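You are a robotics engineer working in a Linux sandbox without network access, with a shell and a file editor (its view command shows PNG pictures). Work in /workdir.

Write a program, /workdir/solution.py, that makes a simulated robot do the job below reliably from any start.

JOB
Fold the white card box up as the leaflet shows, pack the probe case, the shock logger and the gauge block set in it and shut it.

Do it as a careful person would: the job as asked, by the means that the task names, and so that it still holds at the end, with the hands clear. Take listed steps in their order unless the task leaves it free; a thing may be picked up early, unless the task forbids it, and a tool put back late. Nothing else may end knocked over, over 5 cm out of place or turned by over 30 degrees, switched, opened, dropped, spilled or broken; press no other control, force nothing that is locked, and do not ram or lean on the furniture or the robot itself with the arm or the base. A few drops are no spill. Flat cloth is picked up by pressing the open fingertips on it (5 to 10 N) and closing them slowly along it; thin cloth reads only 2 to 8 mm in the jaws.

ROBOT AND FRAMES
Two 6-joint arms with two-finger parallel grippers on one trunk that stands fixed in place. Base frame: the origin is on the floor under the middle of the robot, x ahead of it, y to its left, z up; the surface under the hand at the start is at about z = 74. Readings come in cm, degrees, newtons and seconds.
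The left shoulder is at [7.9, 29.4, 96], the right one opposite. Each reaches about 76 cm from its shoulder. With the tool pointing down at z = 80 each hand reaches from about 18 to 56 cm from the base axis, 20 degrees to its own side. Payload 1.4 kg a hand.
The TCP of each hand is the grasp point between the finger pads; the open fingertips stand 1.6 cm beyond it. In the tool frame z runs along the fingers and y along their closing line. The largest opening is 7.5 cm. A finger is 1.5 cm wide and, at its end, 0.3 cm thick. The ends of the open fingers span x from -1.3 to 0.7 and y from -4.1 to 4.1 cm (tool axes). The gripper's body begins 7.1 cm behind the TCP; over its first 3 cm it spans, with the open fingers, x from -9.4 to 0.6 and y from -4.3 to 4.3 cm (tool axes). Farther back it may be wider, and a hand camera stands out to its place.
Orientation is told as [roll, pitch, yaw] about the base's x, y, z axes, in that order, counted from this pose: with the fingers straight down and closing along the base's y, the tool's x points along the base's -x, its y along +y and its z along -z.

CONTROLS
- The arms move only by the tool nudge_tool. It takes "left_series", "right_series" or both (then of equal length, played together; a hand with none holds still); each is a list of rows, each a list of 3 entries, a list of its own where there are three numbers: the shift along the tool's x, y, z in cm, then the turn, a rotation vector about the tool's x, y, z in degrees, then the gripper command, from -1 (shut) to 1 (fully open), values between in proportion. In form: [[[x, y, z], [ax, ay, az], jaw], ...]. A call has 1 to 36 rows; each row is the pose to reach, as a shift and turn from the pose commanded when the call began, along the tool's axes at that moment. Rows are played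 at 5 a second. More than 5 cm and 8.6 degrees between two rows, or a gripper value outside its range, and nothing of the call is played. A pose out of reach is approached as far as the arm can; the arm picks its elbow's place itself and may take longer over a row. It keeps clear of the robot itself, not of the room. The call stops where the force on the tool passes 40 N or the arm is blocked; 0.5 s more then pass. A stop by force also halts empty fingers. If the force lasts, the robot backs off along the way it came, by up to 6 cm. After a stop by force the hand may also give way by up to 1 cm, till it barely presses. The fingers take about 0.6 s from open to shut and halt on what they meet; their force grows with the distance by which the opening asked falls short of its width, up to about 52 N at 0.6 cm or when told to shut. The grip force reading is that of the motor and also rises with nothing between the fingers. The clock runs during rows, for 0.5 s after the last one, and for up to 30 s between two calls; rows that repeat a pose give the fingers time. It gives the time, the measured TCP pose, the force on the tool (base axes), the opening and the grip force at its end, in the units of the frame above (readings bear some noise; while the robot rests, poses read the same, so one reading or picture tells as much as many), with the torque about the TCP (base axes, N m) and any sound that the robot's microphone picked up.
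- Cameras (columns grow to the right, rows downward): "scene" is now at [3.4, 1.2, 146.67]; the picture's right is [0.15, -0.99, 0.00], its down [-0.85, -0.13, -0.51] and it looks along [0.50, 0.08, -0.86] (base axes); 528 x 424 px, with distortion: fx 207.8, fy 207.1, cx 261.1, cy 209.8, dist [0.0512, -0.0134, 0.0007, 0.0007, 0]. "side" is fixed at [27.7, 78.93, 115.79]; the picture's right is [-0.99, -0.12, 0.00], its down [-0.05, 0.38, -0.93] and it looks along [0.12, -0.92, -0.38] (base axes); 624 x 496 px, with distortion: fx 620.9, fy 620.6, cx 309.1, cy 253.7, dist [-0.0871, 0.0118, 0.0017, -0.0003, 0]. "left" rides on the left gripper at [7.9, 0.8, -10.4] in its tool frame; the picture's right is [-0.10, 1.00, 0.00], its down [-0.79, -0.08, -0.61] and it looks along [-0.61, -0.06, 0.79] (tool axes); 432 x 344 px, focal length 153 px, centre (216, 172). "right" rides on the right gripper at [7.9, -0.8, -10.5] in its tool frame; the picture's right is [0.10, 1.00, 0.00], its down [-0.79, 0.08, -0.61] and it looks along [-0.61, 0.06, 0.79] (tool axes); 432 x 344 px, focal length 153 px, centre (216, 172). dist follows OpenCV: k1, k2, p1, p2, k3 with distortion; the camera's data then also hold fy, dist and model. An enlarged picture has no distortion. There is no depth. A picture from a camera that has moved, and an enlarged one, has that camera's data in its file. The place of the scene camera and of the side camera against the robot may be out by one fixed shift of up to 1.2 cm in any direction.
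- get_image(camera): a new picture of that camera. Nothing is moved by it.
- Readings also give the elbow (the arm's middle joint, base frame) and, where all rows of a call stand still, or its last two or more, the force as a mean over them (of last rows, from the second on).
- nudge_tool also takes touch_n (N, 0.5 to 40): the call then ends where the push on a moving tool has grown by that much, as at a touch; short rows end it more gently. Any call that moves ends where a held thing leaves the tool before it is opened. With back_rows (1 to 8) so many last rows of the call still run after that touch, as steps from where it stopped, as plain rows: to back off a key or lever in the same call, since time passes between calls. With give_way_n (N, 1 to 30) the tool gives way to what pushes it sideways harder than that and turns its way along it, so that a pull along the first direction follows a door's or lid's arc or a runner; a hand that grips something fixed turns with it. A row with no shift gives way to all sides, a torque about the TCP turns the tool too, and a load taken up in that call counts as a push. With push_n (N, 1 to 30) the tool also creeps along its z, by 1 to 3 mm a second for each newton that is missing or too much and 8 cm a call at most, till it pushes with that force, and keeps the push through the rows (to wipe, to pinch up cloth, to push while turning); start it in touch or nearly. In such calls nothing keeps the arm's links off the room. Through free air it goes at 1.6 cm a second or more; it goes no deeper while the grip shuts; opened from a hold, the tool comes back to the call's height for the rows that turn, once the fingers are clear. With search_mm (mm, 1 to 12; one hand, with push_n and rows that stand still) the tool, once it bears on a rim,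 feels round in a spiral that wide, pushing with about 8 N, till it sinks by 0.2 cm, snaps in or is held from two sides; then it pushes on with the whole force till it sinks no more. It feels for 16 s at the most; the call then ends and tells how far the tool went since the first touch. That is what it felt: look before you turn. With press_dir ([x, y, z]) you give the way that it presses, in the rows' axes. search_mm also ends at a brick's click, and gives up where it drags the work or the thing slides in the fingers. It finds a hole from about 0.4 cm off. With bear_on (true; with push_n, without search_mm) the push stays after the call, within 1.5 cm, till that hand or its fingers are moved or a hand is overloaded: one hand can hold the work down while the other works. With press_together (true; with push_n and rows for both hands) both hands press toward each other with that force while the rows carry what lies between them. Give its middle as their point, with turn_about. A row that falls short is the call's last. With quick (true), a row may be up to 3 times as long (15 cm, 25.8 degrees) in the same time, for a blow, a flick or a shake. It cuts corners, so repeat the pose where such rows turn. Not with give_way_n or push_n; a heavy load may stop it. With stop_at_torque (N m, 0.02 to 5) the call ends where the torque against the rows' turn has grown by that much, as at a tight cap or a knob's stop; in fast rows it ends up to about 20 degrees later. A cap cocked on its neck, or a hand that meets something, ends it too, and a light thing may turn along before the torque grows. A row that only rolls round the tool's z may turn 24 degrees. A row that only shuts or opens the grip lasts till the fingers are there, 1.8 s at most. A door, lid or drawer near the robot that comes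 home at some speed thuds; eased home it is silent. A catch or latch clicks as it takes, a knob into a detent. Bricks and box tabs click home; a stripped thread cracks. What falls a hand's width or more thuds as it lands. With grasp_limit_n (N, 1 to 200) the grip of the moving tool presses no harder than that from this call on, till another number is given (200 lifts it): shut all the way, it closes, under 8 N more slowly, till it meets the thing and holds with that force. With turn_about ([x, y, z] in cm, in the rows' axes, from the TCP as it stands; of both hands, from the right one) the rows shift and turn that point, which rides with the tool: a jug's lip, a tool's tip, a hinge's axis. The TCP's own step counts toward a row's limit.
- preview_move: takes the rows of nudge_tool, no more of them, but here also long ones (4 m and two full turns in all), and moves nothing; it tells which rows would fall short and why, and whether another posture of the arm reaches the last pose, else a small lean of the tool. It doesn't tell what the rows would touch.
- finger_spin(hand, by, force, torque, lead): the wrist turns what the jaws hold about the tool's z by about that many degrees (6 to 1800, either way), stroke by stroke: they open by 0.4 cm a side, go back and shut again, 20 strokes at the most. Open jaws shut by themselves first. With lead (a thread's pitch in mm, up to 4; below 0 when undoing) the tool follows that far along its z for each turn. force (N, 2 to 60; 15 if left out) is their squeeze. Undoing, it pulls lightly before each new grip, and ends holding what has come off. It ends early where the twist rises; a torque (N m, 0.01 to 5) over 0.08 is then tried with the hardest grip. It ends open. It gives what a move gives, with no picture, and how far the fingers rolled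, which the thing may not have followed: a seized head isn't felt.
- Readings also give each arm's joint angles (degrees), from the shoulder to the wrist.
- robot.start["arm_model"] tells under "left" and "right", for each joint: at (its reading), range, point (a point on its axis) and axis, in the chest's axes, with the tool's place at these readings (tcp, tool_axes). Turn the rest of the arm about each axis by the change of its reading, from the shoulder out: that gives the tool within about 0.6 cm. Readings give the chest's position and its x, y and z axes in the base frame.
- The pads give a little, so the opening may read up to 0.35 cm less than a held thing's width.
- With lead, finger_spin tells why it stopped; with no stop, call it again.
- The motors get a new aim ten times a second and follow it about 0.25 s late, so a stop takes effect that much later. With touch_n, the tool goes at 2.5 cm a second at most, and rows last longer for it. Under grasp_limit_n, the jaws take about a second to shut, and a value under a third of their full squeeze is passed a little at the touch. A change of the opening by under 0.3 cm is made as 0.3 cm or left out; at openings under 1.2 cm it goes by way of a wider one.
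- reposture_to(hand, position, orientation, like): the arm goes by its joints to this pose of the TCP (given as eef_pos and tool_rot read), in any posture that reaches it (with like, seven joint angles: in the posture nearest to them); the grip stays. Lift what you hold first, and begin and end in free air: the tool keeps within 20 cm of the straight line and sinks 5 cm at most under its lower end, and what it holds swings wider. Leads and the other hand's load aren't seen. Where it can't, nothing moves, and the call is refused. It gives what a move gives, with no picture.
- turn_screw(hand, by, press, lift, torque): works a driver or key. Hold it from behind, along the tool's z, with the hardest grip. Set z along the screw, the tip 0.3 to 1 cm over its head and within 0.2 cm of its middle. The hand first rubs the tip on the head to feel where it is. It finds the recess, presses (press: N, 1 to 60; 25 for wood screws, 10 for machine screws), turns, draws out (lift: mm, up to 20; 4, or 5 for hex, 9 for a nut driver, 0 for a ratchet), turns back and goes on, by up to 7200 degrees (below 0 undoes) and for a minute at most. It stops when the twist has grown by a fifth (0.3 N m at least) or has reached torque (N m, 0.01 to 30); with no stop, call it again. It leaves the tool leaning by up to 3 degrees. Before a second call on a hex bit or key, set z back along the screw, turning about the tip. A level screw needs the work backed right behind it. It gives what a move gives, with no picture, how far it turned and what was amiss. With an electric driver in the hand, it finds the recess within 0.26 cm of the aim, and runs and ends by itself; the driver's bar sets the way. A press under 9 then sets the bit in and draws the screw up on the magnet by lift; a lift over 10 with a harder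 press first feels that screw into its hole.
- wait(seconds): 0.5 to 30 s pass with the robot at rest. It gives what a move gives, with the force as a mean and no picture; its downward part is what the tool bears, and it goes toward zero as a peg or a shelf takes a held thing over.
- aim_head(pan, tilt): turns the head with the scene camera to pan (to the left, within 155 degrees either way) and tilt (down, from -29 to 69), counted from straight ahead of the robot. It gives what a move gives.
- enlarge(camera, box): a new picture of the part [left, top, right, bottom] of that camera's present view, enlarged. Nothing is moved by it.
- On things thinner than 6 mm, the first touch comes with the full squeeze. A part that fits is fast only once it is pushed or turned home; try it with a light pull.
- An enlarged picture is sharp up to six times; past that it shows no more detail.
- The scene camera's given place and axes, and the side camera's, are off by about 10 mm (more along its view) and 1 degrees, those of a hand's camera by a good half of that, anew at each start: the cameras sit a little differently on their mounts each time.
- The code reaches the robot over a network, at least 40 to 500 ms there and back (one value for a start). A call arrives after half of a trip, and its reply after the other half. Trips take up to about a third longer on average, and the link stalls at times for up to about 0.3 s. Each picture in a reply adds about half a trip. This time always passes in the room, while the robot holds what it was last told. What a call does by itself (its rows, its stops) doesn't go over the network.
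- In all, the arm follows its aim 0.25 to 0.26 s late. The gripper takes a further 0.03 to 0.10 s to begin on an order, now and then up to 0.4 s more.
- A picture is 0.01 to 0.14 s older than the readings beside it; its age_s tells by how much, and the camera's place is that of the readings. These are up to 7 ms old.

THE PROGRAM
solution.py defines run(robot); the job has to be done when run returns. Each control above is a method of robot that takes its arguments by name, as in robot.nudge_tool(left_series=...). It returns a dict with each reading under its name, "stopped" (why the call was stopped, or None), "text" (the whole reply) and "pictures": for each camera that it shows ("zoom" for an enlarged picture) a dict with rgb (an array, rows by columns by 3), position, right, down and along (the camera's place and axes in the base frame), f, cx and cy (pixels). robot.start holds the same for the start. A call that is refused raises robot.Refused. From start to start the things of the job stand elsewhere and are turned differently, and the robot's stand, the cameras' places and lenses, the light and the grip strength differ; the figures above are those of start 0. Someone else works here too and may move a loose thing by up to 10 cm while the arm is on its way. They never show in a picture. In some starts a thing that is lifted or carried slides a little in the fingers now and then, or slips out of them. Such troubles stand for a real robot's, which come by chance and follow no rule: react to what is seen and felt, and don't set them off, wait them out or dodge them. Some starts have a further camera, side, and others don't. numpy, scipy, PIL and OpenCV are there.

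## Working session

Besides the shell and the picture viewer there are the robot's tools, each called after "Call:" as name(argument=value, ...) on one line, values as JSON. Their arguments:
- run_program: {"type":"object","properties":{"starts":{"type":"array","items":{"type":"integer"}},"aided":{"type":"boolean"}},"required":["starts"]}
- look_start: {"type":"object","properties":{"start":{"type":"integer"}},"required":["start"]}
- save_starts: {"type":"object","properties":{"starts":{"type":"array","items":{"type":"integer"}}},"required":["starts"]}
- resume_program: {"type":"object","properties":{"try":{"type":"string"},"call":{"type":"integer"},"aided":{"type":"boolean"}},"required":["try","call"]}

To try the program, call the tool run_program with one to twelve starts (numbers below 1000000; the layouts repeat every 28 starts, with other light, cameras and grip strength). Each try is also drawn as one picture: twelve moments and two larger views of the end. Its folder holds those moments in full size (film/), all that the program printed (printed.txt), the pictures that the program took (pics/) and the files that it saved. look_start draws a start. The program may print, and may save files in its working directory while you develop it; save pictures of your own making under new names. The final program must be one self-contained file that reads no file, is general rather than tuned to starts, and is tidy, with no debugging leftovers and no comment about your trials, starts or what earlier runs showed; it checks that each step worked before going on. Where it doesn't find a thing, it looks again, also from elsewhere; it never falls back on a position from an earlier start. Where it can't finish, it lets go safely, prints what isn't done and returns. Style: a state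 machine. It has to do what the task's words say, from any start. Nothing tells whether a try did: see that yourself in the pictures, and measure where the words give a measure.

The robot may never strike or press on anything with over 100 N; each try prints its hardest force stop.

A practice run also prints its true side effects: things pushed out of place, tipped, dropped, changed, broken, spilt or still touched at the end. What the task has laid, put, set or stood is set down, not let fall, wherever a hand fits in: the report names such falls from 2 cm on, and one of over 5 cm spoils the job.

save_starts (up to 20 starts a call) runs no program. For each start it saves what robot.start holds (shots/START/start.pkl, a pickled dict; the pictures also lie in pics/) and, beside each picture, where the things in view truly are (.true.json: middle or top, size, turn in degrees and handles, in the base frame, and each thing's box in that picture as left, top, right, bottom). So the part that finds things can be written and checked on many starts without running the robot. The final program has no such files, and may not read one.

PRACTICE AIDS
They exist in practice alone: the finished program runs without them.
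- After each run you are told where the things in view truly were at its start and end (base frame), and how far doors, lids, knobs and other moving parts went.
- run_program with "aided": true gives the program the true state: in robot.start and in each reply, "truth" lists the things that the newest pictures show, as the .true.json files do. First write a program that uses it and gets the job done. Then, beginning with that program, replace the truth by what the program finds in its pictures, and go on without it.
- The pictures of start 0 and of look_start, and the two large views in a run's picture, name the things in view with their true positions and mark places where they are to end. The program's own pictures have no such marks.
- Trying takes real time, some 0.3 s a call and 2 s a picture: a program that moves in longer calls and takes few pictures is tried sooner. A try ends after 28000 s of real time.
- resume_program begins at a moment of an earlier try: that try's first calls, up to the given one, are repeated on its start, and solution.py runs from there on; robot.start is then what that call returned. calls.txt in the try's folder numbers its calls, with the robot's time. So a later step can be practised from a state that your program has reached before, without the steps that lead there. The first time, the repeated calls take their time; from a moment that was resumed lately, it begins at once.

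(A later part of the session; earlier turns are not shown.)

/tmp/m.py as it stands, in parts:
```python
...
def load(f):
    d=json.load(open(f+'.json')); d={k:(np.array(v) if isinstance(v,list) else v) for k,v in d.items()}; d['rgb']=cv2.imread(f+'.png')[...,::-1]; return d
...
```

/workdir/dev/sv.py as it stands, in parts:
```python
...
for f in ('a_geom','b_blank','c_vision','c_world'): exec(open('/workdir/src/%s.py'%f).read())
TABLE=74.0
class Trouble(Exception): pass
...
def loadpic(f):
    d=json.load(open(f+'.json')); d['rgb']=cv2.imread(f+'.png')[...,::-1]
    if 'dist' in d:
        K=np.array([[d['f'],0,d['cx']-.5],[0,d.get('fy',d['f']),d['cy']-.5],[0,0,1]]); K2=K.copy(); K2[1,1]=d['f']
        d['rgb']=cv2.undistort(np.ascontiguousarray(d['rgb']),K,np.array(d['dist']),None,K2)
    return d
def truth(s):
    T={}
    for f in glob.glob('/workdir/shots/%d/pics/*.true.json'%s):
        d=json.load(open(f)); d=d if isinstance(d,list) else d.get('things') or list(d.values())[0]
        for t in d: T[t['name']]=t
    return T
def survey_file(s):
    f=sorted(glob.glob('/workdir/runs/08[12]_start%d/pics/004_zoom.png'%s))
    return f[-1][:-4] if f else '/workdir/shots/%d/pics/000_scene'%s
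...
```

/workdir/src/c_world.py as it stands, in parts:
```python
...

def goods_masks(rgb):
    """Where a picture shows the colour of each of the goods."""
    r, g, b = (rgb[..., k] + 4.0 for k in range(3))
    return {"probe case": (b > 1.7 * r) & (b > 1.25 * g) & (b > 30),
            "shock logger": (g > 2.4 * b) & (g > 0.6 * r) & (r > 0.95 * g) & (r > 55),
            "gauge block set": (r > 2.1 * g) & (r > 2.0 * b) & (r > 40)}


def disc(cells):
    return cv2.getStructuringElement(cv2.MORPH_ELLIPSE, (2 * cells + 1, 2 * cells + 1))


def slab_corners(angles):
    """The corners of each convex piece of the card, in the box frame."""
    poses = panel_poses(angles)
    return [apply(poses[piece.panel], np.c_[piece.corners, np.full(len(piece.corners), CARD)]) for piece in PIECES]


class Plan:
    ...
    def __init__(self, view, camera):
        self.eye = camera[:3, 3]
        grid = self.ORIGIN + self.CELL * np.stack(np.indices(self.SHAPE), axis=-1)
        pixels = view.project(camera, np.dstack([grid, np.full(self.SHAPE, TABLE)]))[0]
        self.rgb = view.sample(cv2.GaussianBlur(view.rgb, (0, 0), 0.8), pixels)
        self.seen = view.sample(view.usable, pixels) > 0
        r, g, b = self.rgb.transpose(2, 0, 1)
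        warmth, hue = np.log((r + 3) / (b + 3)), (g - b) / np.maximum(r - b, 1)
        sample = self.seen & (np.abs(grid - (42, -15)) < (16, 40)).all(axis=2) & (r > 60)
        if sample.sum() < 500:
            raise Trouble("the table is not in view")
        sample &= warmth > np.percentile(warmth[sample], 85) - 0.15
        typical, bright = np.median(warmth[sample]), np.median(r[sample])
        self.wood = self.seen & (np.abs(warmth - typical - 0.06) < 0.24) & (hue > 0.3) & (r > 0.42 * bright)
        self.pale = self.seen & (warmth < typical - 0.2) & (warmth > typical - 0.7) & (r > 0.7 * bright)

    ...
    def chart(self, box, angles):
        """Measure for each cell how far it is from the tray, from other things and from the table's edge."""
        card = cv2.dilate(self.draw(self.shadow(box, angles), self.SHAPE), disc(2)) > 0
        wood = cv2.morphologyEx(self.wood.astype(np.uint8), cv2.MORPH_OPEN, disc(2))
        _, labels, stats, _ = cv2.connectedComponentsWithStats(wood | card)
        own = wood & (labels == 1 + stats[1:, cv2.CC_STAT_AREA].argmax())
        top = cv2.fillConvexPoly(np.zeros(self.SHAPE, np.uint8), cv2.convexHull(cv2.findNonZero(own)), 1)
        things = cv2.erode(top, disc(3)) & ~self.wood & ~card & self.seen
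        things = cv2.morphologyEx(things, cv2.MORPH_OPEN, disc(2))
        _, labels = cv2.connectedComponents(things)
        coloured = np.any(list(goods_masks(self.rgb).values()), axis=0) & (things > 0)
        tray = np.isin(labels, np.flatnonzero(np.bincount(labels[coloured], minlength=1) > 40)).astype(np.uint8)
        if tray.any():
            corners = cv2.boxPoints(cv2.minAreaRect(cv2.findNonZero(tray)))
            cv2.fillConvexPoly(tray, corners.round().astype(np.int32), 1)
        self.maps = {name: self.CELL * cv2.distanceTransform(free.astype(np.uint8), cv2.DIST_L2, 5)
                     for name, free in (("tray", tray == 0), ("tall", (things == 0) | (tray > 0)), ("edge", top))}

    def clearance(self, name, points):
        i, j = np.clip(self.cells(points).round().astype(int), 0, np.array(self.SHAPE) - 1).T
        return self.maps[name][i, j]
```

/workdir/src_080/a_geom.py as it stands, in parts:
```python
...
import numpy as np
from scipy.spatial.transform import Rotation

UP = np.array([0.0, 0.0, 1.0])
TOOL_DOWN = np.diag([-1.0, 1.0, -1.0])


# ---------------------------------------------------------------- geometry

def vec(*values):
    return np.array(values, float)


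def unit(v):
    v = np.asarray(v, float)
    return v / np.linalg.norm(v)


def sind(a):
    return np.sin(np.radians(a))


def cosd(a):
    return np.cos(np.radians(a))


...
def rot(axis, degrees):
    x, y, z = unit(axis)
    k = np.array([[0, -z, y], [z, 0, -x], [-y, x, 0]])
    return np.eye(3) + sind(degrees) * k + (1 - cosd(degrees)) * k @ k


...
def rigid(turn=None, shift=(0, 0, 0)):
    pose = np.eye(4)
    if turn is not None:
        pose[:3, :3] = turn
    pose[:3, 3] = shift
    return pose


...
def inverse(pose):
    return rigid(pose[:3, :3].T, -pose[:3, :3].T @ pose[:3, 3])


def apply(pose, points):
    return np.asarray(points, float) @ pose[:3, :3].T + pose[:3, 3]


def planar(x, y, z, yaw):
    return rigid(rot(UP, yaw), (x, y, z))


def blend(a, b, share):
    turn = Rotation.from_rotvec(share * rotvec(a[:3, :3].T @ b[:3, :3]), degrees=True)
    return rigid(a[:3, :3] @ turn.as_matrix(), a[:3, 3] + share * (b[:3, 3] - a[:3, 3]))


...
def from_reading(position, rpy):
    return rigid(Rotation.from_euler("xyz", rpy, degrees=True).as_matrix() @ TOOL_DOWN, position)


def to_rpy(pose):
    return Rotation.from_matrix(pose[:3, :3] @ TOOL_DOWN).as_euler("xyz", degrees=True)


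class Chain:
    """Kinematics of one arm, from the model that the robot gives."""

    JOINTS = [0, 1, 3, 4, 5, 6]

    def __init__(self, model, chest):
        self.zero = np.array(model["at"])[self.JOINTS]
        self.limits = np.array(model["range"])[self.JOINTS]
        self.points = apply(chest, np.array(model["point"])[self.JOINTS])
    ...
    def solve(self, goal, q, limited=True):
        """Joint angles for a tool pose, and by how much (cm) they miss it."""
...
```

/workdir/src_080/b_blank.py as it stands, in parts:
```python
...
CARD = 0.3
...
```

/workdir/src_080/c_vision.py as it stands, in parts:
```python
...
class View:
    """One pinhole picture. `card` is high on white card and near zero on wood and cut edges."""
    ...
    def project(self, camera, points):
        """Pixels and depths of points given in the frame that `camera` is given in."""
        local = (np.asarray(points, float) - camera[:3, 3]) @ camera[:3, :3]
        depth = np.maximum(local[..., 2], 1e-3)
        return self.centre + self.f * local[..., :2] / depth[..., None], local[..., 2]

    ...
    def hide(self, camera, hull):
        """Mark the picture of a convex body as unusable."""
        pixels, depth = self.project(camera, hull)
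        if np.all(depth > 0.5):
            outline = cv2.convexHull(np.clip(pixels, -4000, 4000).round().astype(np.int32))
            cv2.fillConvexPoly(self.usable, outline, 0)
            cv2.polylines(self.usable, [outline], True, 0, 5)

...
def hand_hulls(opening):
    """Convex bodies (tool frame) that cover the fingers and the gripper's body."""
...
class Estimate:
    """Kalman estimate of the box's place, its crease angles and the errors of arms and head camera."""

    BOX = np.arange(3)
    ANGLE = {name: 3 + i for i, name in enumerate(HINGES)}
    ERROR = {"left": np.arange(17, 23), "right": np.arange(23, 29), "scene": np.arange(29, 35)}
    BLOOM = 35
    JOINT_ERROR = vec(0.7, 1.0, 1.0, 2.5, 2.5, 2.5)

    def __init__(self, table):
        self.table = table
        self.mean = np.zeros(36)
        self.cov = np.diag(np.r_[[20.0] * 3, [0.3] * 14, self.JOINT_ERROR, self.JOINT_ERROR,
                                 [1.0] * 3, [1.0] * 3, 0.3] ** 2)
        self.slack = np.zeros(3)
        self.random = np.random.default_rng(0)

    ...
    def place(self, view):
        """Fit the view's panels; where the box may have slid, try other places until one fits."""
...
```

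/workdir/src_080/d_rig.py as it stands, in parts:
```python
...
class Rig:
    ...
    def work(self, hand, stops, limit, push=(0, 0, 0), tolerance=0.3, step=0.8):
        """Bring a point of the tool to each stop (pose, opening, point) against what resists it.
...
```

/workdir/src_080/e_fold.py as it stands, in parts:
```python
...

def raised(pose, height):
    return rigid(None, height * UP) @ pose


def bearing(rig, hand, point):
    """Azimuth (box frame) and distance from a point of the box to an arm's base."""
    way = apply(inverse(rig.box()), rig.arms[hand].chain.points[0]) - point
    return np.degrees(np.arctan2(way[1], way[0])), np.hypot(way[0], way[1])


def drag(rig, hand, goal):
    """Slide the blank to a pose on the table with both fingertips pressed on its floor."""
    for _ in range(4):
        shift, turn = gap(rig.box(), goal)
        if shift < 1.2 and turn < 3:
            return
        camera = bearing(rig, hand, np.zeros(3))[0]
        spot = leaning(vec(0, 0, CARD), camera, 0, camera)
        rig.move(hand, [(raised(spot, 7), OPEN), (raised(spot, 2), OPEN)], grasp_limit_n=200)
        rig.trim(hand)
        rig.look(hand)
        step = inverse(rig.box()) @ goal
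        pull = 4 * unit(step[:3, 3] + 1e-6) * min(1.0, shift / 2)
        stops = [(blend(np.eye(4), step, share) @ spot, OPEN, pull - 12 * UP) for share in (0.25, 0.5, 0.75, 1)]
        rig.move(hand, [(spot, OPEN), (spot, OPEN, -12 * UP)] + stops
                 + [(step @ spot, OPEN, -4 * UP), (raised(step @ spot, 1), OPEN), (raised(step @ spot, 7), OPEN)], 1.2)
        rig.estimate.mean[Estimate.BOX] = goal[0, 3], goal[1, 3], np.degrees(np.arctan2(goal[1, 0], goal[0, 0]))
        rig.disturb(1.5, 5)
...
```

View /tmp/a.png

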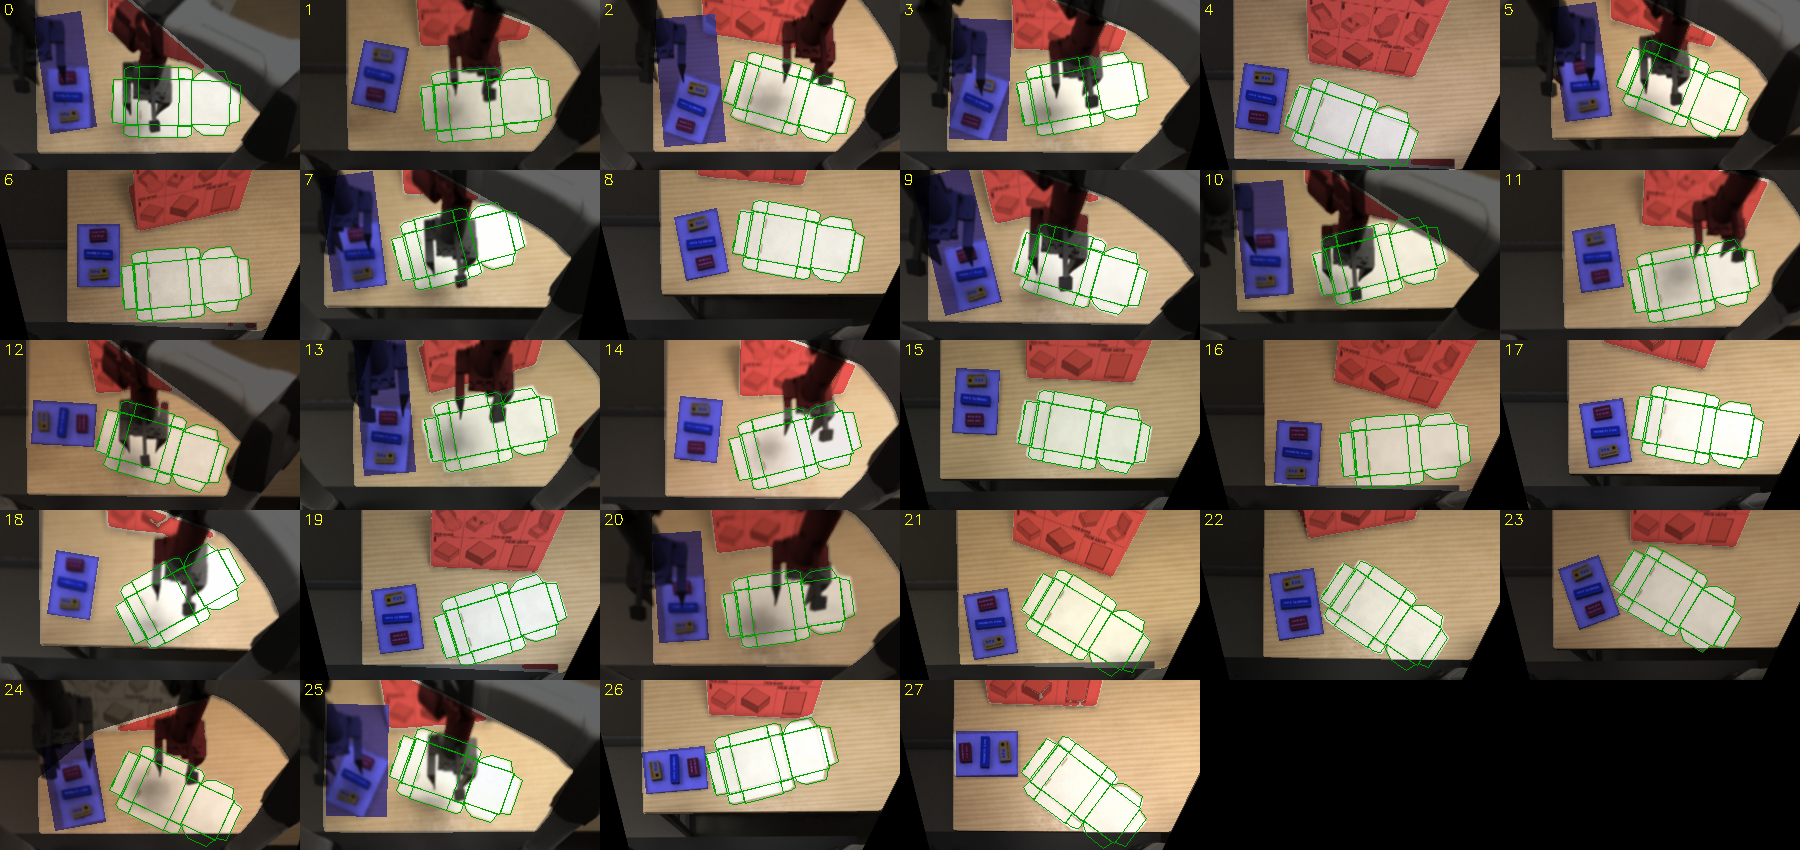

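```bash
cd /workdir; for r in 058 063 065 068 069 070 071 079 080; do echo "=== $r"; awk '/^def park\(g,h\)/{f=1;n=0} f{n++; if(n>3) print}' runs/$r*/solution.py | grep -v "^CK=" | cut -c1-260; done
```

```text
=== 058
=== 063
def run(robot):
    global DBG,CHEAT,SAVE
    g=begin(robot); rb=g.robot; CHEAT=True; allcheat(g); SAVE=lambda t,x=None: save(g,t,x)
    DBG=lambda s,t: peek(g,t,vec(10,0,3),14,['left'])
    fold_ear(g,'left','front ear+',152,10)
    fold_ear(g,'left','front ear-',160,10)
    peek(g,'end',vec(8,0,3),14,['left'])
    park(g,'left')
    g.move('right',[(raised(g.local('right'),10),OPEN)])
    save(g,'ears')
    DBG=lambda s,t: peek(g,t,vec(10,0,3),14,['right'])
    Straddle(g,'right','top',1.5,5.23,[0,1,0],pitch=10,room=3.8).fold(24,3.8)
    save(g,'hook')
    drag(g,'right',planar(40,-11.5,74,90))
    hold(g,'right',leaning(vec(-5,0,CARD),180,38,180),18)
    save(g,'hold')
    DBG=lambda s,t: peek(g,t,vec(10,0,3),12,['left'])
    lift_front(g,'left')
    save(g,'lifted')
=== 065
=== 068
def run(robot):
    global DBG,CHEAT,SAVE
    g=begin(robot); rb=g.robot; CHEAT=True; allcheat(g)
    stop=rb.extra
    g.move('left',[(stop[0],3.2,vec(-4,0,0))]*3)
    low=raised(stop[0],-1.3)
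    g.move('left',[(low,3.2,vec(-4,0,0))]*3)
    for w in (1.3,0,3):
        g.move('left',[(low,w,vec(-3,0,0))]*4)
        peek(g,'w%.1f'%w,None,9,['left'])
    g.move('left',[(low,OPEN)]*4+[(raised(low,9),OPEN)],1.5)
    park(g,'right')
    rb.get_image(camera='scene'); from_truth(g); g.disturb(.3,1)
    zoom(g,vec(7,-5,1),3,'scene'); zoom(g,vec(7,5,1),3,'scene')
    save(g,'closed')
    p=leaning(vec(7.6,0,5.45),0,5,0)
    g.move('left',[(raised(p,4),3.0),(raised(p,1.5),3.0)]); g.trim('left'); g.look('left')
    for f in (0,5,10,15,20,25):
        g.move('left',[(p,3.0,-f*UP)]*2,0.6)
        peek(g,'f%d'%f,vec(8,0,5),4,['left'])
    g.move('left',[(raised(p,8),3.0)])
    peek(g,'free',vec(8,0,3),12,['left'])
    zoom(g,vec(7,-5,1),3,'scene'); zoom(g,vec(7,5,1),3,'scene')
    save(g,'pressed')
=== 069
=== 070
=== 071
def run(robot):
    global DBG,CHEAT,SAVE
    g=begin(robot); rb=g.robot; CHEAT=True; allcheat(g); SAVE=lambda t,x=None: save(g,t,x)
    DBG=lambda s,t: peek(g,t,vec(-6,0,3),14,['right'])
    grip_front(g,'left',0)
    save(g,'gripped')
    fold_ear(g,'right','back ear+',153,10)
    fold_ear(g,'right','back ear-',155,10)
    let_go(g,'left'); park(g,'left')
    save(g,'backears')
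    DBG=lambda s,t: peek(g,t,vec(-20,0,3),16,['right'])
    for name,along,width,cam,final in (('wing+',-22,4.07,[-1,0,0],148),('wing-',-22,4.07,[-1,0,0],148),('flap',3,4.05,[0,1,0],168)):
        s=Straddle(g,'right',name,along,width,cam)
        s.fold(50)
        save(g,name+'up')
        s.curl(final,10); s.hover((30,130))
        save(g,name)
=== 079
def run(robot):
    global DBG,CHEAT,SAVE
    import time; t0=time.time()
    g=begin(robot); rb=g.robot; CHEAT=True; allcheat(g); SAVE=lambda t,x=None: save(g,t,x)
    hold(g,'left',leaning(vec(-1,0,CARD),10,25,10),16)
    for name in ('wing+','wing-'):
        s=Straddle(g,'right',name,-22,4.07,[-1,0,0])
        s.hover()
        s.overbend(((140,7,35),(147,11,28)),6); s.hover((30,130))
    let_go(g,'left',6,9)
    grip_front(g,'left',0)
    lift_lid(g,'right')
    g.estimate.expect('back',7,2)
    raise_back(g,'right')
    let_go(g,'left')
    save(g,'backup'); say('real',time.time()-t0)
    for name,w,place in (('gauge block set',4.6,(0.5,-5.1)),('shock logger',4.2,(0.5,5.2)),('probe case',3.4,(-0.4,0.15))):
        t=rb.T[name]; az=t['yaw']%180
        pack(g,'left',t['centre'],az,w,place)
    save(g,'packed'); say('real',time.time()-t0)
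    DBG=lambda s,t: peek(g,t,vec(0,0,7),16)
    shut_lid(g,'right','left')
    rb.wait(seconds=10); DBG(0,'later'); say('real',time.time()-t0)
=== 080
def run(robot):
    global DBG,CHEAT,SAVE
    import time; t0=time.time()
    g=rig=begin(robot); rb=g.robot; CHEAT=True; allcheat(g); SAVE=lambda t,x=None: save(g,t,x)
    DBG=lambda s,t: peek(g,t,vec(0,0,7),16)
    hand,holder='right','left'
    def pushing(back, lid, force):
        spot, way = on_lid(rig, back, lid, 11, 0.3)
        return behind(spot - vec(0, 1.5, 0), np.interp(lid, (0, 90), (55, 35))), 0, force * way
    rig.move(holder, [shoehorn(lean, 1.0) for lean in (35, 25)], 1.0)
    rig.move(hand, [pushing(90, lid, force) for lid, force in ((68, 2), (73, 3), (78, 3), (81, 3))], 0.7)
    DBG(None, 'L81')
    rig.move(holder, [(shoehorn(lean, depth)[0], 3.0) for lean, depth in ((25, 1.0), (35, 0.3), (40, -1.0), (45, -5.0))], 0.7)
    DBG(None, 'out')
    rig.move(hand, [pushing(90, lid, force) for lid, force in ((86, 3), (90, 4), (90, 8))], 0.7)
    DBG(None, 'down')
    rig.robot.wait(seconds=2)
    pose = pushing(90, 90, 0)[0]
    rig.move(hand, [(raised(pose, lift), 0) for lift in (0, 2, 10)], 1.0)
    DBG(None, 'free')
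    for k in range(3): rb.wait(seconds=10); DBG(0,'later'); say(rb.T['lid']['now'],rb.T['back']['now'])
    say('real',time.time()-t0)
```

```bash
cd /workdir; for r in 065 068 070; do echo "=== $r"; tail -22 runs/$r*/log.txt | grep -v "look" | cut -c1-210; done
```

```text
=== 065
515 #272 F94 h78 l tips [4.5 2.8 6.4] [4.5 2.8 6.4] w0.0 g38 F[2 1 4]  F=91(0) T=59(24) I=11(1) s+=84 fe+=97(88) be+=-8 s-=84 fe-=97(93) be-=-11
517 #274 F94 h92 l tips [4.4 2.7 5.7] [4.4 2.7 5.7] w0.0 g38 F[3 3 5]  F=91(0) T=67(24) I=13(1) s+=85 fe+=98(88) be+=-8 s-=85 fe-=98(93) be-=-11
== checkpoint lifted call 276
529 #281 F75 h47 l tips [10.8  6.1  4.9] [7.8 5.7 7.9] w4.3 g0 F[3 3 3]  F=78(49) T=38(34) s+=85 fe+=89 be+=-8 s-=85 fe-=94 be-=-11
531 #283 F90 h56 l tips [9.1 6.2 3.2] [5.1 5.7 7.2] w5.7 g1 F[2 1 3]  F=91(49) T=52(34) I=5(2) s+=85 fe+=94(89) be+=-8 s-=85 fe-=94 be-=-11
534 #285 F91 h84 l tips [8.7 6.2 1.3] [4.3 5.6 5.8] w6.3 g0 F[3 1 4]  F=91(49) T=71(34) I=12(2) s+=86 fe+=97(89) be+=-8 s-=86 fe-=97 be-=-11
536 #287 F91 h100 l tips [8.1 6.  1.5] [4.2 5.5 5.2] w5.4 g1 F[4 1 6]  F=91(49) T=78(34) I=14(2) s+=87 fe+=98(89) be+=-8 s-=87 fe-=98(94) be-=-11
538 #289 F90 h115 l tips [8.  6.  1.3] [4.6 5.5 3.9] w4.3 g3 F[ 3 -1  5]  F=90(49) T=98(34) I=18(2) s+=90(85) fe+=93(89) be+=-8 s-=91(85) fe-=94 be-=-11
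   >> stopped in row 3 (left hand): the held thing left the tool; the commanded pose is now the measured one
541 #292 F90 h130 l tips [8.  6.  1.6] [4.9 5.6 3.4] w3.6 g3 F[3 1 4]  F=90(49) T=98(34) I=30(2) s+=90(85) fe+=91 be+=-8 s-=91(85) fe-=93 be-=-11
   >> stopped in row 4 (left hand): the held thing left the tool; the commanded pose is now the measured one
545 #295 F90 h145 l tips [7.9 6.  2. ] [5.3 5.7 3.1] w2.9 g5 F[3 1 3]  F=90(49) T=98(34) I=43(2) s+=90(85) fe+=90 be+=-8 s-=91(85) fe-=91 be-=-11
   >> stopped in row 5 (left hand): the held thing left the tool; the commanded pose is now the measured one
549 #298 F90 h160 l tips [7.9 5.8 2.4] [6.1 5.7 2.8] w1.8 g39 F[4 1 4]  F=89(49) T=96(34) I=63(2) s+=90(85) fe+=90 be+=-8 s-=91(85) fe-=90(94) be-=-11
552 #300 F90 h173 l tips [7.9 5.8 2.5] [6.1 5.6 2.7] w1.8 g49 F[6 2 3]  F=89(49) T=96(34) I=64(2) s+=90(85) fe+=90 be+=-8 s-=90(85) fe-=90(94) be-=-11
554 #302 F90 h180 l tips [7.8 5.8 3.1] [6.  5.6 3.2] w1.8 g48 F[8 2 3]  F=89(49) T=95(34) I=66(2) s+=90(85) fe+=90 be+=-8 s-=90(85) fe-=90(94) be-=-11
== checkpoint rolled call 302
556 #304 shut l tips [8.  5.8 2.5] [6.3 5.6 2.6] w1.8 g47 F[ 3  1 10]  F=90(49) T=88(34) I=73(2) s+=89(85) fe+=90 be+=-8 s-=89(85) fe-=90(94) be-=-11
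== checkpoint shut call 304
559 #306 free l tips [11.4  6.6  8.6] [4.  5.7 8.6] w7.5 g0 F[ 0 -1  0]  F=52(49) T=57(34) I=39(2) s+=86 fe+=89 be+=-7 s-=87 fe-=89(94) be-=-11
=== 068
562 #308 w1.3 l tips [7.8 5.8 2.4] [6.2 5.7 2.4] w1.6 g26 F[3 0 6]  F=90 T=75(88) I=92(73) s+=89 fe+=90? be+=-7 s-=89 fe-=90? be-=-11
564 #310 w0.0 l tips [7.8 5.8 2.4] [6.9 5.7 2.4] w0.9 g52 F[3 0 5]  F=90 T=71(88) I=109(73) s+=88 fe+=90? be+=-7 s-=88 fe-=90? be-=-11
567 #312 w3.0 l tips [7.9 5.6 2.3] [4.9 5.3 2.4] w3.0 g1 F[3 0 3]  F=90 T=70(88) I=108(73) s+=88 fe+=90? be+=-7 s-=88 fe-=90? be-=-11
== checkpoint closed call 318
583 #322 f0 l tips [ 7.5 -1.4  5.6] [7.5 1.7 5.6] w3.0 g0 F[1 1 0]  F=90 T=70 I=108 s+=88 fe+=90? be+=-7 s-=88 fe-=90? be-=-11
585 #324 f5 l tips [ 7.5 -1.3  5.5] [7.5 1.7 5.6] w3.0 g0 F[0 0 6]  F=90 T=70 I=108 s+=88 fe+=90? be+=-7 s-=88 fe-=90? be-=-11
588 #326 f10 l tips [ 7.5 -1.3  5.4] [7.5 1.8 5.5] w3.0 g0 F[ 0  1 11]  F=90 T=70 I=107 s+=88 fe+=90? be+=-7 s-=88 fe-=90? be-=-11
590 #328 f15 l tips [ 7.5 -1.2  5.3] [7.5 1.9 5.4] w3.0 g0 F[ 0  1 15]  F=90 T=70 I=107 s+=88 fe+=90? be+=-7 s-=88 fe-=90? be-=-11
592 #330 f20 l tips [ 7.5 -1.1  5.3] [7.5 1.9 5.3] w3.0 g0 F[-1  0 20]  F=90 T=71 I=107 s+=88 fe+=90? be+=-7 s-=88 fe-=90? be-=-11
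595 #332 f25 l tips [ 7.6 -1.   5.1] [7.7 2.1 5.1] w3.0 g0 F[-2 -1 25]  F=90 T=71 I=106 s+=88 fe+=90? be+=-7 s-=88 fe-=90? be-=-11
597 #334 free l tips [ 7.4 -1.5 13.4] [ 7.4  1.5 13.4] w3.0 g0 F[-5 -3  0]  F=90 T=70 I=107 s+=88 fe+=90? be+=-7 s-=88 fe-=90? be-=-11
== checkpoint pressed call 336
=== 070
587 #324 l4 l tips [8.1 2.4 1. ] [7.2 2.4 1.1] w0.9 g18 F[-2 -2  1]  F=90 T=72 I=109 s+=88 fe+=90 be+=-7 s-=88 fe-=90? be-=-11
589 #326 l-4 l tips [8.  2.4 1.5] [7.1 2.4 1.4] w0.9 g18 F[3 2 2]  F=90 T=73 I=107 s+=88 fe+=90 be+=-7 s-=88 fe-=90? be-=-11
590 #328 l-8 l tips [8.1 2.5 1.9] [7.1 2.5 1.8] w0.9 g19 F[4 2 2]  F=90 T=74(70) I=106 B=3 s+=88 fe+=90 be+=-7 s-=88 fe-=90? be-=-11
592 #330 l0 l tips [8.1 2.3 1. ] [7.2 2.3 1. ] w0.9 g18 F[-3 -2  0]  F=90 T=74(70) I=106 s+=88 fe+=90 be+=-7 s-=88 fe-=90? be-=-11
596 #332 free l tips [10.   2.6  8.4] [6.  2.6 8.3] w4.0 g0 F[ 2  1 -2]  F=90 T=75(70) I=104(108) s+=88 fe+=90 be+=-7 s-=88 fe-=90? be-=-11
603 #337 f0 l tips [ 7.5 -1.5  5.7] [7.5 1.6 5.7] w3.1 g0 F[0 0 1]  F=90 T=77 I=102 s+=89 fe+=90 be+=-7 s-=89 fe-=90? be-=-11
   >> heard: click, click
605 #339 f4 l tips [ 7.5 -1.5  5.6] [7.5 1.6 5.6] w3.1 g0 F[1 1 5]  F=90 T=80(75) I=99(104) s+=89 fe+=90 be+=-7 s-=89 fe-=90? be-=-11
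607 #341 f8 l tips [ 7.5 -1.4  5.5] [7.5 1.7 5.6] w3.1 g0 F[-3 -2 10]  F=90 T=80(75) I=98(104) s+=89 fe+=90 be+=-7 s-=89 fe-=90? be-=-11
609 #343 f12 l tips [ 7.5 -1.4  5.4] [7.5 1.7 5.5] w3.1 g0 F[ 1  1 14]  F=90 T=81(75) I=98(104) s+=89 fe+=90 be+=-7 s-=89 fe-=90? be-=-11
611 #345 f16 l tips [ 7.5 -1.3  5.3] [7.5 1.8 5.4] w3.1 g0 F[ 0  0 17]  F=90 T=83(75) I=96(104) s+=89 fe+=90 be+=-7 s-=89 fe-=90? be-=-11
613 #347 f20 l tips [ 7.5 -1.3  5.3] [7.5 1.8 5.3] w3.1 g0 F[ 0  1 22]  F=89 T=85(75) I=94(104) s+=89 fe+=90 be+=-7 s-=89 fe-=90? be-=-11
616 #349 f25 l tips [ 7.7 -1.1  5.1] [7.7 2.  5.1] w3.1 g0 F[-1 -1 26]  F=89 T=85(75) I=94(104) s+=89 fe+=90 be+=-7 s-=89 fe-=90? be-=-11
618 #351 free l tips [ 7.4 -1.6 13.3] [ 7.4  1.5 13.3] w3.1 g0 F[3 2 0]  F=89 T=85(75) I=94(104) s+=89 fe+=90? be+=-7 s-=89 fe-=90? be-=-11
== checkpoint pressed call 351
```

```bash
cd /workdir; for r in 058 065 067 069 070; do echo "=== $r"; tac runs/$r*/solution.py | awk '{print} /^def run\(robot\)/{exit}' | tac | grep -v "^CK=" | cut -c1-240; done; echo; grep -v look runs/080*/log.txt | cut -c1-260 | tail -12;  grep -v look runs/079*/log.txt | cut -c1-200 | tail -8
```

```text
=== 058
def run(robot):
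    global DBG,CHEAT,SAVE
    g=begin(robot); rb=g.robot; CHEAT=True; allcheat(g); SAVE=lambda t,x=None: save(g,t,x)
    DBG=lambda s,t: peek(g,t,vec(0,8*s.out[1],3),8,['right'])
    s=Straddle(g,'right','side+',-3,4.9,[-1,0,0]); s.hover()
    hold(g,'left',leaning(vec(16,0,CARD),20,25,20),14)
    for n in ('side+','side-'):
        s=Straddle(g,'right',n,-3,4.9,[-1,0,0]); s.hover(); s.overbend(); s.hover((0,111))
    save(g,'sides')
=== 065
def run(robot):
    global DBG,CHEAT,SAVE
    g=begin(robot); rb=g.robot; CHEAT=True; allcheat(g); SAVE=lambda t,x=None: save(g,t,x)
    DBG=lambda s,t: peek(g,t,vec(10,0,3),14,['right'])
    Straddle(g,'right','top',1.5,5.23,[0,1,0],pitch=10,room=3.8).fold(24,5.2)
    save(g,'hook')
    drag(g,'right',planar(40,-11.5,74,90))
    hold(g,'right',leaning(vec(-5,0,CARD),180,38,180),18)
    save(g,'hold')
    DBG=lambda s,t: peek(g,t,vec(10,0,3),12,['left'])
    lift_front(g,'left')
    save(g,'lifted')
    roll_front(g,'left',((75,35,12,45,1.0,0,0),(90,42,14,45,1.0,2,0),(91,58,26,45,0.6,3,0),(91,68,32,42,0.2,4,1),(90,75,40,36,0,4,2),(90,80,50,30,0,4,4),(90,83,62,22,0,4,5),(90,85,75,12,0,4,6),(90,88,85,4,0,4,7),(90,90,90,0,0,4,8)))
=== 067
def run(robot):
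    global DBG,CHEAT,SAVE
    g=begin(robot); rb=g.robot; CHEAT=True; allcheat(g)
    stop=rb.extra
    g.move('left',[(stop[0],3.2,vec(-4,0,0))]*3)
    low=raised(stop[0],-1.3)
    g.move('left',[(low,3.2,vec(-4,0,0))]*3)
    peek(g,'open',None,9,['left'])
    for w in (1.8,1.3,0.9,0.5,0,0,1.0,1.3,1.8,3):
        g.move('left',[(low,w,vec(-3,0,0))]*3)
        peek(g,'w%.1f'%w,None,9,['left'])
    g.move('left',[(low,OPEN)]*4+[(raised(low,9),OPEN)],1.5)
    peek(g,'free',vec(8,0,3),12,['left'])
=== 069
def run(robot):
    global DBG,CHEAT,SAVE
    g=begin(robot); rb=g.robot; CHEAT=True; allcheat(g)
    P=lambda z,lean=0: across_front((7.8,z),lean,20,TIP)
    g.move('left',[(P(9),4),(P(6.5),4)]); g.trim('left'); g.look('left')
    g.move('left',[(P(1.2),4)]*2,1.5)
    for n in (4,7,10,14,20,14,10,7,4,2):
        g.move('left',[(P(1.2),0)]*8,grasp_limit_n=n)
        peek(g,'n%d'%n,None,9,['left'])
    for n in (10,25):
      for lean in (4,-4,-8,0):
        g.move('left',[(P(1.2,lean),0)]*3,grasp_limit_n=n)
        peek(g,'n%d l%d'%(n,lean),None,9,['left'])
    g.move('left',[(P(1.2),4)]*4+[(P(9),4)],1.5,grasp_limit_n=200)
    peek(g,'free',None,12,['left'])
=== 070
def run(robot):
    global DBG,CHEAT,SAVE
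    g=begin(robot); rb=g.robot; CHEAT=True; allcheat(g)
    P=lambda z,lean=0: across_front((7.8,z),lean,20,TIP)
    g.move('left',[(P(9),4),(P(6.5),4)]); g.trim('left'); g.look('left')
    g.move('left',[(P(1.2),4)]*2,1.5)
    g.move('left',[(P(1.2),0)]*8,grasp_limit_n=10)
    for lean in (4,-4,-8,0):
        g.move('left',[(P(1.2,lean),0)]*3)
        peek(g,'l%d'%(lean),None,9,['left'])
    g.move('left',[(P(1.2),4)]*4+[(P(9),4)],1.5,grasp_limit_n=200)
    peek(g,'free',None,12,['left'])
    rb.get_image(camera='scene'); from_truth(g); g.disturb(.3,1)
    p=leaning(vec(7.6,0,5.4),0,5,0)
    g.move('left',[(raised(p,4),3.0),(raised(p,1.5),3.0)]); g.trim('left'); g.look('left')
    for f in (0,4,8,12,16,20,25):
        g.move('left',[(p,3.0,-f*UP)]*2,0.6)
        peek(g,'f%d'%f,None,4,['left'])
    g.move('left',[(raised(p,8),3.0)])
    peek(g,'free',vec(8,0,3),12,['left'])
    save(g,'pressed')

1142 #564 L81 l tips [8.8 0.8 3.4] [7.  0.7 4.3] w2.0 g0 F[1 0 1] r tips [2.6 1.2 7.5] [2.6 1.2 7.5] w0.0 g38 F[-3  1  3]  F=90 T=85 I=94 B=90 L=78(61) fl=108(69) s+=89 fe+=90? be+=90 w+=90 s-=89 fe-=90? be-=90? w-=97
1147 #566 out l tips [12.6  1.1  6.4] [10.4  1.   8.5] w3.0 g0 F[-1 -2  0] r tips [2.3 1.1 7.4] [2.3 1.1 7.4] w0.0 g38 F[-1  0  1]  F=89 T=85 I=94 B=86(90) L=82(61) fl=92(69) s+=89 fe+=90? be+=89 w+=90 s-=89 fe-=90? be-=90? w-=97
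1150 #568 down l tips [12.6  1.1  6.4] [10.4  1.   8.5] w3.0 g0 F[ 0 -1  0] r tips [2.2 1.6 4.8] [2.2 1.6 4.8] w0.0 g38 F[ 0 -3  3]  F=89 T=85 I=94 B=88 L=95(61) fl=85(69) s+=90 fe+=90? be+=90 w+=90 s-=90 fe-=90? be-=90? w-=96
1157 #571 free l tips [12.6  1.   6.4] [10.4  0.9  8.5] w3.0 g0 F[-1 -1  0] r tips [ 2.5  1.3 15.2] [ 2.5  1.3 15.2] w0.0 g38 F[-1  0 -3]  F=89 T=85 I=94 B=88 L=95(61) fl=85(69) s+=90 fe+=90? be+=89 w+=90 s-=90 fe-=90? be-=90? w-=96
1169 #573 later l tips [12.6  1.   6.4] [10.4  0.9  8.5] w3.0 g0 F[-1 -1  0] r tips [ 2.5  1.3 15.2] [ 2.5  1.3 15.2] w0.0 g38 F[-1  0 -3]  F=89 T=85 I=94 B=88 L=95(61) fl=85(69) s+=90 fe+=90? be+=89 w+=90 s-=90 fe-=90? be-=90? w-=96
94.7 87.6
1180 #575 later l tips [12.6  1.   6.4] [10.4  0.9  8.5] w3.0 g0 F[-1 -1  0] r tips [ 2.5  1.3 15.2] [ 2.5  1.3 15.2] w0.0 g38 F[-1  0 -3]  F=89 T=85 I=94 B=88 L=95(61) fl=85(69) s+=90 fe+=90? be+=89 w+=90 s-=90 fe-=90? be-=90? w-=96
94.7 87.6
1191 #577 later l tips [12.6  1.   6.4] [10.4  0.9  8.5] w3.0 g0 F[-1 -1  0] r tips [ 2.5  1.3 15.2] [ 2.5  1.3 15.2] w0.0 g38 F[-1  0 -3]  F=89 T=85 I=94 B=88 L=95(61) fl=85(69) s+=90 fe+=90? be+=89 w+=90 s-=90 fe-=90? be-=90? w-=96
94.7 87.6
real 55.37629961967468
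1147 #570 L81 l tips [8.7 0.7 3.5] [7.  0.6 4.4] w1.9 g0 F[1 1 0] r tips [2.6 1.1 7.5] [2.6 1.1 7.5] w0.0 g38 F[-1  0  4]  F=90 T=85 I=95 B=90(41) L=78(0) fl=108(69) s+=89 fe+=90? be+=90(86) w+=90 s-=
1151 #572 out l tips [9.  0.3 4.4] [8.1 0.2 5.3] w1.3 g52 F[ -7  -4 -11] r tips [1.9 0.2 8.7] [1.9 0.2 8.7] w0.0 g38 F[4 2 5]  F=89 T=85 I=94 B=87(41) L=91(0) fl=102(69) s+=89 fe+=90? be+=89 w+=90 s-=
1153 #574 L86 l tips [9.1 0.4 4.4] [8.1 0.3 5.2] w1.3 g52 F[-4 -1 -7] r tips [ 2.1 -0.   8.6] [ 2.1 -0.   8.6] w0.0 g38 F[1 2 8]  F=89 T=85 I=94 B=87(41) L=91(0) fl=102(69) s+=89 fe+=90? be+=89 w+=90 
1155 #576 L90 l tips [9.1 0.4 4.3] [8.1 0.3 5.2] w1.3 g52 F[-5 -1 -8] r tips [ 2.3 -0.4  8.4] [ 2.3 -0.4  8.4] w0.0 g38 F[2 2 9]  F=89 T=85 I=94 B=87(41) L=91(0) fl=102(69) s+=89 fe+=90? be+=89 w+=89 
1157 #578 L90 l tips [9.  0.4 4.2] [8.1 0.3 5.1] w1.3 g52 F[-4 -2 -8] r tips [ 2.2 -0.4  8.2] [ 2.2 -0.4  8.2] w0.0 g38 F[ 2  2 12]  F=89 T=85 I=94 B=87(41) L=91(0) fl=102(69) s+=89 fe+=90? be+=89 w+=
1166 #581 free l tips [9.1 0.5 4.7] [8.3 0.4 5.5] w1.1 g42 F[-1 -1 -5] r tips [ 0.5 -0.1 15.3] [ 0.5 -0.1 15.3] w0.0 g38 F[ 0  1 -1]  F=89 T=85 I=94 B=87(41) L=92(0) fl=97(69) s+=89? fe+=90 be+=89 w+=
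1178 #583 later l tips [9.2 1.  4.7] [8.5 0.9 5.5] w1.1 g42 F[-1 -1 -5] r tips [ 0.6  0.4 15.3] [ 0.6  0.4 15.3] w0.0 g38 F[ 0  1 -1]  F=89 T=85 I=94 B=87(41) L=92(0) fl=97(69) s+=89? fe+=90 be+=89 w+
real 353.1210358142853
```

```bash
cd /workdir; python3 - <<'E'
import re
# ---- geometry
p='src/a_geom.py'; s=open(p).read()
s=s.replace('''TOOL_DOWN = np.diag([-1.0, 1.0, -1.0])

''','''TOOL_DOWN = np.diag([-1.0, 1.0, -1.0])
TABLE = 74.0
TIP = np.array([0.0, 0.0, 1.6])
OPEN = 7.5


class Trouble(Exception):
    """A step did not work."""

''')
s=s.replace('''def blend(a, b, share):''','''def raised(pose, height):
    return rigid(None, height * UP) @ pose


def heading(azimuth):
    return vec(cosd(azimuth), sind(azimuth), 0)


def azimuth_of(way):
    return np.degrees(np.arctan2(way[1], way[0]))


def aim(tip, z, x, point=TIP):
    """Tool pose with `point` at `tip`, the fingers along z and the camera toward x."""
    z = unit(z)
    x = unit(np.asarray(x, float) - z * (z @ x))
    turn = np.array([x, np.cross(z, x), z]).T
    return rigid(turn, np.asarray(tip, float) - turn @ point)


def leaning(tip, azimuth, lean, camera):
    """Tool pose whose body leans toward `azimuth`, with its camera toward the azimuth `camera`."""
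    turn = rot(heading(azimuth + 90), lean)
    return aim(tip, turn @ -UP, turn @ heading(camera))


def blend(a, b, share):''')
s=s[:s.index("def to_rpy")]+s[s.index("class Chain"):]
s+='''
    def posture(self, goal, q):
        """Like solve, but also tried from the middle of the wrist's range."""
        found = self.solve(goal, q)
        if found[1] < 0.2:
            return found
        return min(found, self.solve(goal, np.r_[self.zero[:3], 45, 90, 0]), key=lambda result: result[1])
'''
open(p,'w').write(s)
# ---- vision
p='src/c_vision.py'; s=open(p).read()
s=s.replace('''np.arange(23, 29), "scene": np.arange(29, 35)}
    BLOOM = 35''','''np.arange(23, 29)}
    BLOOM = 29''').replace("the errors of arms and head camera","the errors of the arms' joints")
s=s.replace('''    def __init__(self, table):
        self.table = table
        self.mean = np.zeros(36)
        self.cov = np.diag(np.r_[[20.0] * 3, [0.3] * 14, self.JOINT_ERROR, self.JOINT_ERROR,
                                 [1.0] * 3, [1.0] * 3, 0.3] ** 2)''','''    def __init__(self):
        self.mean = np.zeros(30)
        self.cov = np.diag(np.r_[[0.1] * 3, [0.3] * 14, self.JOINT_ERROR, self.JOINT_ERROR, 0.3] ** 2)''').replace("self.table","TABLE")
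open(p,'w').write(s)
p='src/c_world.py'; s=open(p).read()
s=s.replace('''        self.maps = {name: self.CELL * cv2.distanceTransform(free.astype(np.uint8), cv2.DIST_L2, 5)
                     for name, free in (("tray", tray == 0), ("tall", (things == 0) | (tray > 0)), ("edge", top))}

    def clearance(self, name, points):
        i, j = np.clip(self.cells(points).round().astype(int), 0, np.array(self.SHAPE) - 1).T
        return self.maps[name][i, j]
''','''        self.maps = {name: self.CELL * (depth_in(free) - depth_in(~free))
                     for name, free in (("tray", tray == 0), ("tall", (things == 0) | (tray > 0)), ("edge", top > 0))}

    def clearance(self, name, points):
        cells = self.cells(points[..., :2] + self.offset).round().astype(int)
        cells = np.clip(cells, 0, np.array(self.SHAPE) - 1)
        return self.maps[name][cells[..., 0], cells[..., 1]]


def sight_goods(view, camera, name):
    """Place (x, y, azimuth) of one of the goods lying flat, from the outline of its colour; or None."""
    mask = cv2.morphologyEx(goods_masks(view.rgb)[name].astype(np.uint8) & view.usable, cv2.MORPH_CLOSE, disc(3))
    count, labels, stats, _ = cv2.connectedComponentsWithStats(cv2.morphologyEx(mask, cv2.MORPH_OPEN, disc(1)))
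    size = np.array(GOODS[name])
    corners = (np.array(list(np.ndindex(2, 2, 2))) - (0.5, 0.5, 0)) * size
    ways = np.array([heading(azimuth)[:2] for azimuth in range(0, 360, 10)])
    free = cv2.erode(view.usable, disc(3))
    for label in 1 + np.argsort(-stats[1:, cv2.CC_STAT_AREA])[:3]:
        hull = cv2.convexHull(cv2.findNonZero((labels == label).astype(np.uint8)))[:, 0]
        rays = view.rays(camera, hull)
        if rays[:, 2].max() > -0.1:
            continue
        top = camera[:3, 3] + rays * (TABLE + CARD + size[2] - camera[2, 3]) / rays[:, 2:]
        centre, sides, turn = cv2.minAreaRect(top[:, :2].astype(np.float32))
        farthest = hull[(hull @ ways.T).argmax(axis=0)]
        open_ways = free[farthest[:, 1], farthest[:, 0]] > 0
        scale = view.f / np.linalg.norm(top.mean(axis=0) - camera[:3, 3])

        def misfit(place):
            pixels = view.project(camera, apply(planar(place[0], place[1], TABLE + CARD, place[2]), corners))[0]
            beyond = ((pixels @ ways.T).max(axis=0) - np.sum(farthest * ways, axis=1) - 0.5) / scale
            return np.where(open_ways, beyond, np.minimum(beyond, 0))

        fit = least_squares(misfit, [*centre, turn + 90 * (sides[1] > sides[0])], loss="soft_l1", f_scale=0.15)
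        if open_ways.mean() > 0.6 and np.abs(fit.fun).mean() < 0.45:
            return fit.x
    return None
''')
s=s.replace('''def slab_corners''','''def depth_in(mask):
    return np.minimum(cv2.distanceTransform(mask.astype(np.uint8), cv2.DIST_L2, 5), 100)


def slab_corners''')
s=s.replace('''        self.eye = camera[:3, 3]
''','''        self.eye = camera[:3, 3]
        self.offset = np.zeros(2)
''')
s=s.replace('''def goods_masks''','''GOODS = {"gauge block set": (7.0, 4.6, 1.9), "shock logger": (7.5, 4.2, 2.0), "probe case": (11.5, 3.4, 2.0)}


def goods_masks''')
open(p,'w').write(s)
p='src/a_geom.py'; s=open(p).read()
s=s.replace("from scipy.spatial","from scipy.optimize import least_squares\nfrom scipy.spatial"); open(p,'w').write(s)
E
sed -i 's/^TABLE=74.0//; s/^class Trouble.*//; s/==0\]\*=/<=0]*=/g' dev/sv.py
cat > /tmp/t.py <<'E'
exec(open('/workdir/dev/sv.py').read().split("if __name__")[0])
ims=[]
for s in range(28):
    T=truth(s); out=[]
    for f in (survey_file(s),'/workdir/shots/%d/pics/000_left'%s):
        v=View(loadpic(f))
        if 'left' in f:
            st=pickle.load(open('/workdir/shots/%d/start.pkl'%s,'rb')); mount=inverse(from_reading(st['left_eef_pos'],st['left_tool_rot']))@v.reported
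            for h in hand_hulls(7.5): v.hide(mount,h)
        M=goods_masks(v.rgb)
        if 'left' in f:
            im=v.rgb[...,::-1].astype(np.uint8).copy()
            for n,c in zip(GOODS,((0,255,0),(255,0,255),(0,255,255))): im[M[n]]=c
            ims.append(cv2.resize(im,None,fx=.6,fy=.6,interpolation=cv2.INTER_AREA))
        for n in GOODS:
            r=sight_goods(v,v.reported,n)
            out.append('   none      ' if r is None else '%4.1f %4.1f %3d'%(*(r[:2]-T[n]['centre'][:2]),(r[2]-T[n]['yaw']+90)%180-90) if n in T else '?')
    print(s,' |'.join(out))
cv2.imwrite('/tmp/a.png',np.vstack([np.hstack(ims[i:i+7]) for i in range(0,28,7)]))
E
python3 /tmp/t.py
```

```text
0    none       |   none       |   none       |   none       |   none       |   none      
1    none       |   none       |   none       |   none       |   none       |   none      
2    none       |   none       |   none       |   none       |   none       |   none      
3    none       |   none       |   none       |-1.0  0.4   1 |   none       |-0.5  0.5   1
4 -1.4  2.2   1 |-1.2  2.2   0 |-1.5  2.1  -1 |   none       |   none       |   none      
5    none       |   none       |   none       |   none       |   none       | 0.1  2.2  -3
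6    none       |   none       |   none       | 0.9 -3.8 -11 |   none       |-0.6 -4.2   4
7    none       |   none       |   none       |   none       |   none       |   none      
8    none       |   none       |   none       |   none       |   none       | 5.6 -1.9   1
9    none       |   none       | 0.9 -0.9  -2 |   none       |   none       |   none      
10    none       |   none       |   none       |   none       |   none       |   none      
11    none       |   none       |   none       |   none       |   none       |   none      
12    none       |   none       |   none       |   none       |   none       |-10.6 21.1  10
13    none       |   none       |   none       |   none       |   none       |   none      
14    none       |   none       |   none       |   none       |   none       |   none      
15    none       |   none       | 1.0 -0.2  -4 |   none       |   none       |   none      
16    none       |   none       |   none       |   none       |   none       |   none      
17    none       |   none       |   none       |   none       |   none       |   none      
18    none       |   none       |   none       |   none       |   none       |   none      
19    none       |   none       |-0.2  0.9   0 |   none       |   none       | 2.6 -0.8  -2
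20    none       |   none       |   none       |   none       |   none       |   none      
21  0.1  2.2  -4 |-0.4  1.8   0 | 0.1  2.1   0 |   none       |   none       | 0.4 -1.2   2
22  2.4  0.1  -4 | 2.7  0.0  -5 | 2.7  0.1   0 |   none       |   none       |-1.1  1.0   0
23    none       |   none       |   none       |-0.9 -6.6  -3 |   none       |-0.9 -4.9   1
24    none       |   none       |   none       | 0.1  0.2  -2 |   none       |   none      
25    none       |   none       |   none       |   none       |   none       | 0.1  0.1  -1
26    none       |   none       |   none       |   none       | 0.7  0.8  24 |   none      
27  1.1 -0.4   1 | 1.0 -0.6   0 | 1.3 -0.4   0 |   none       |   none       |   none      
```

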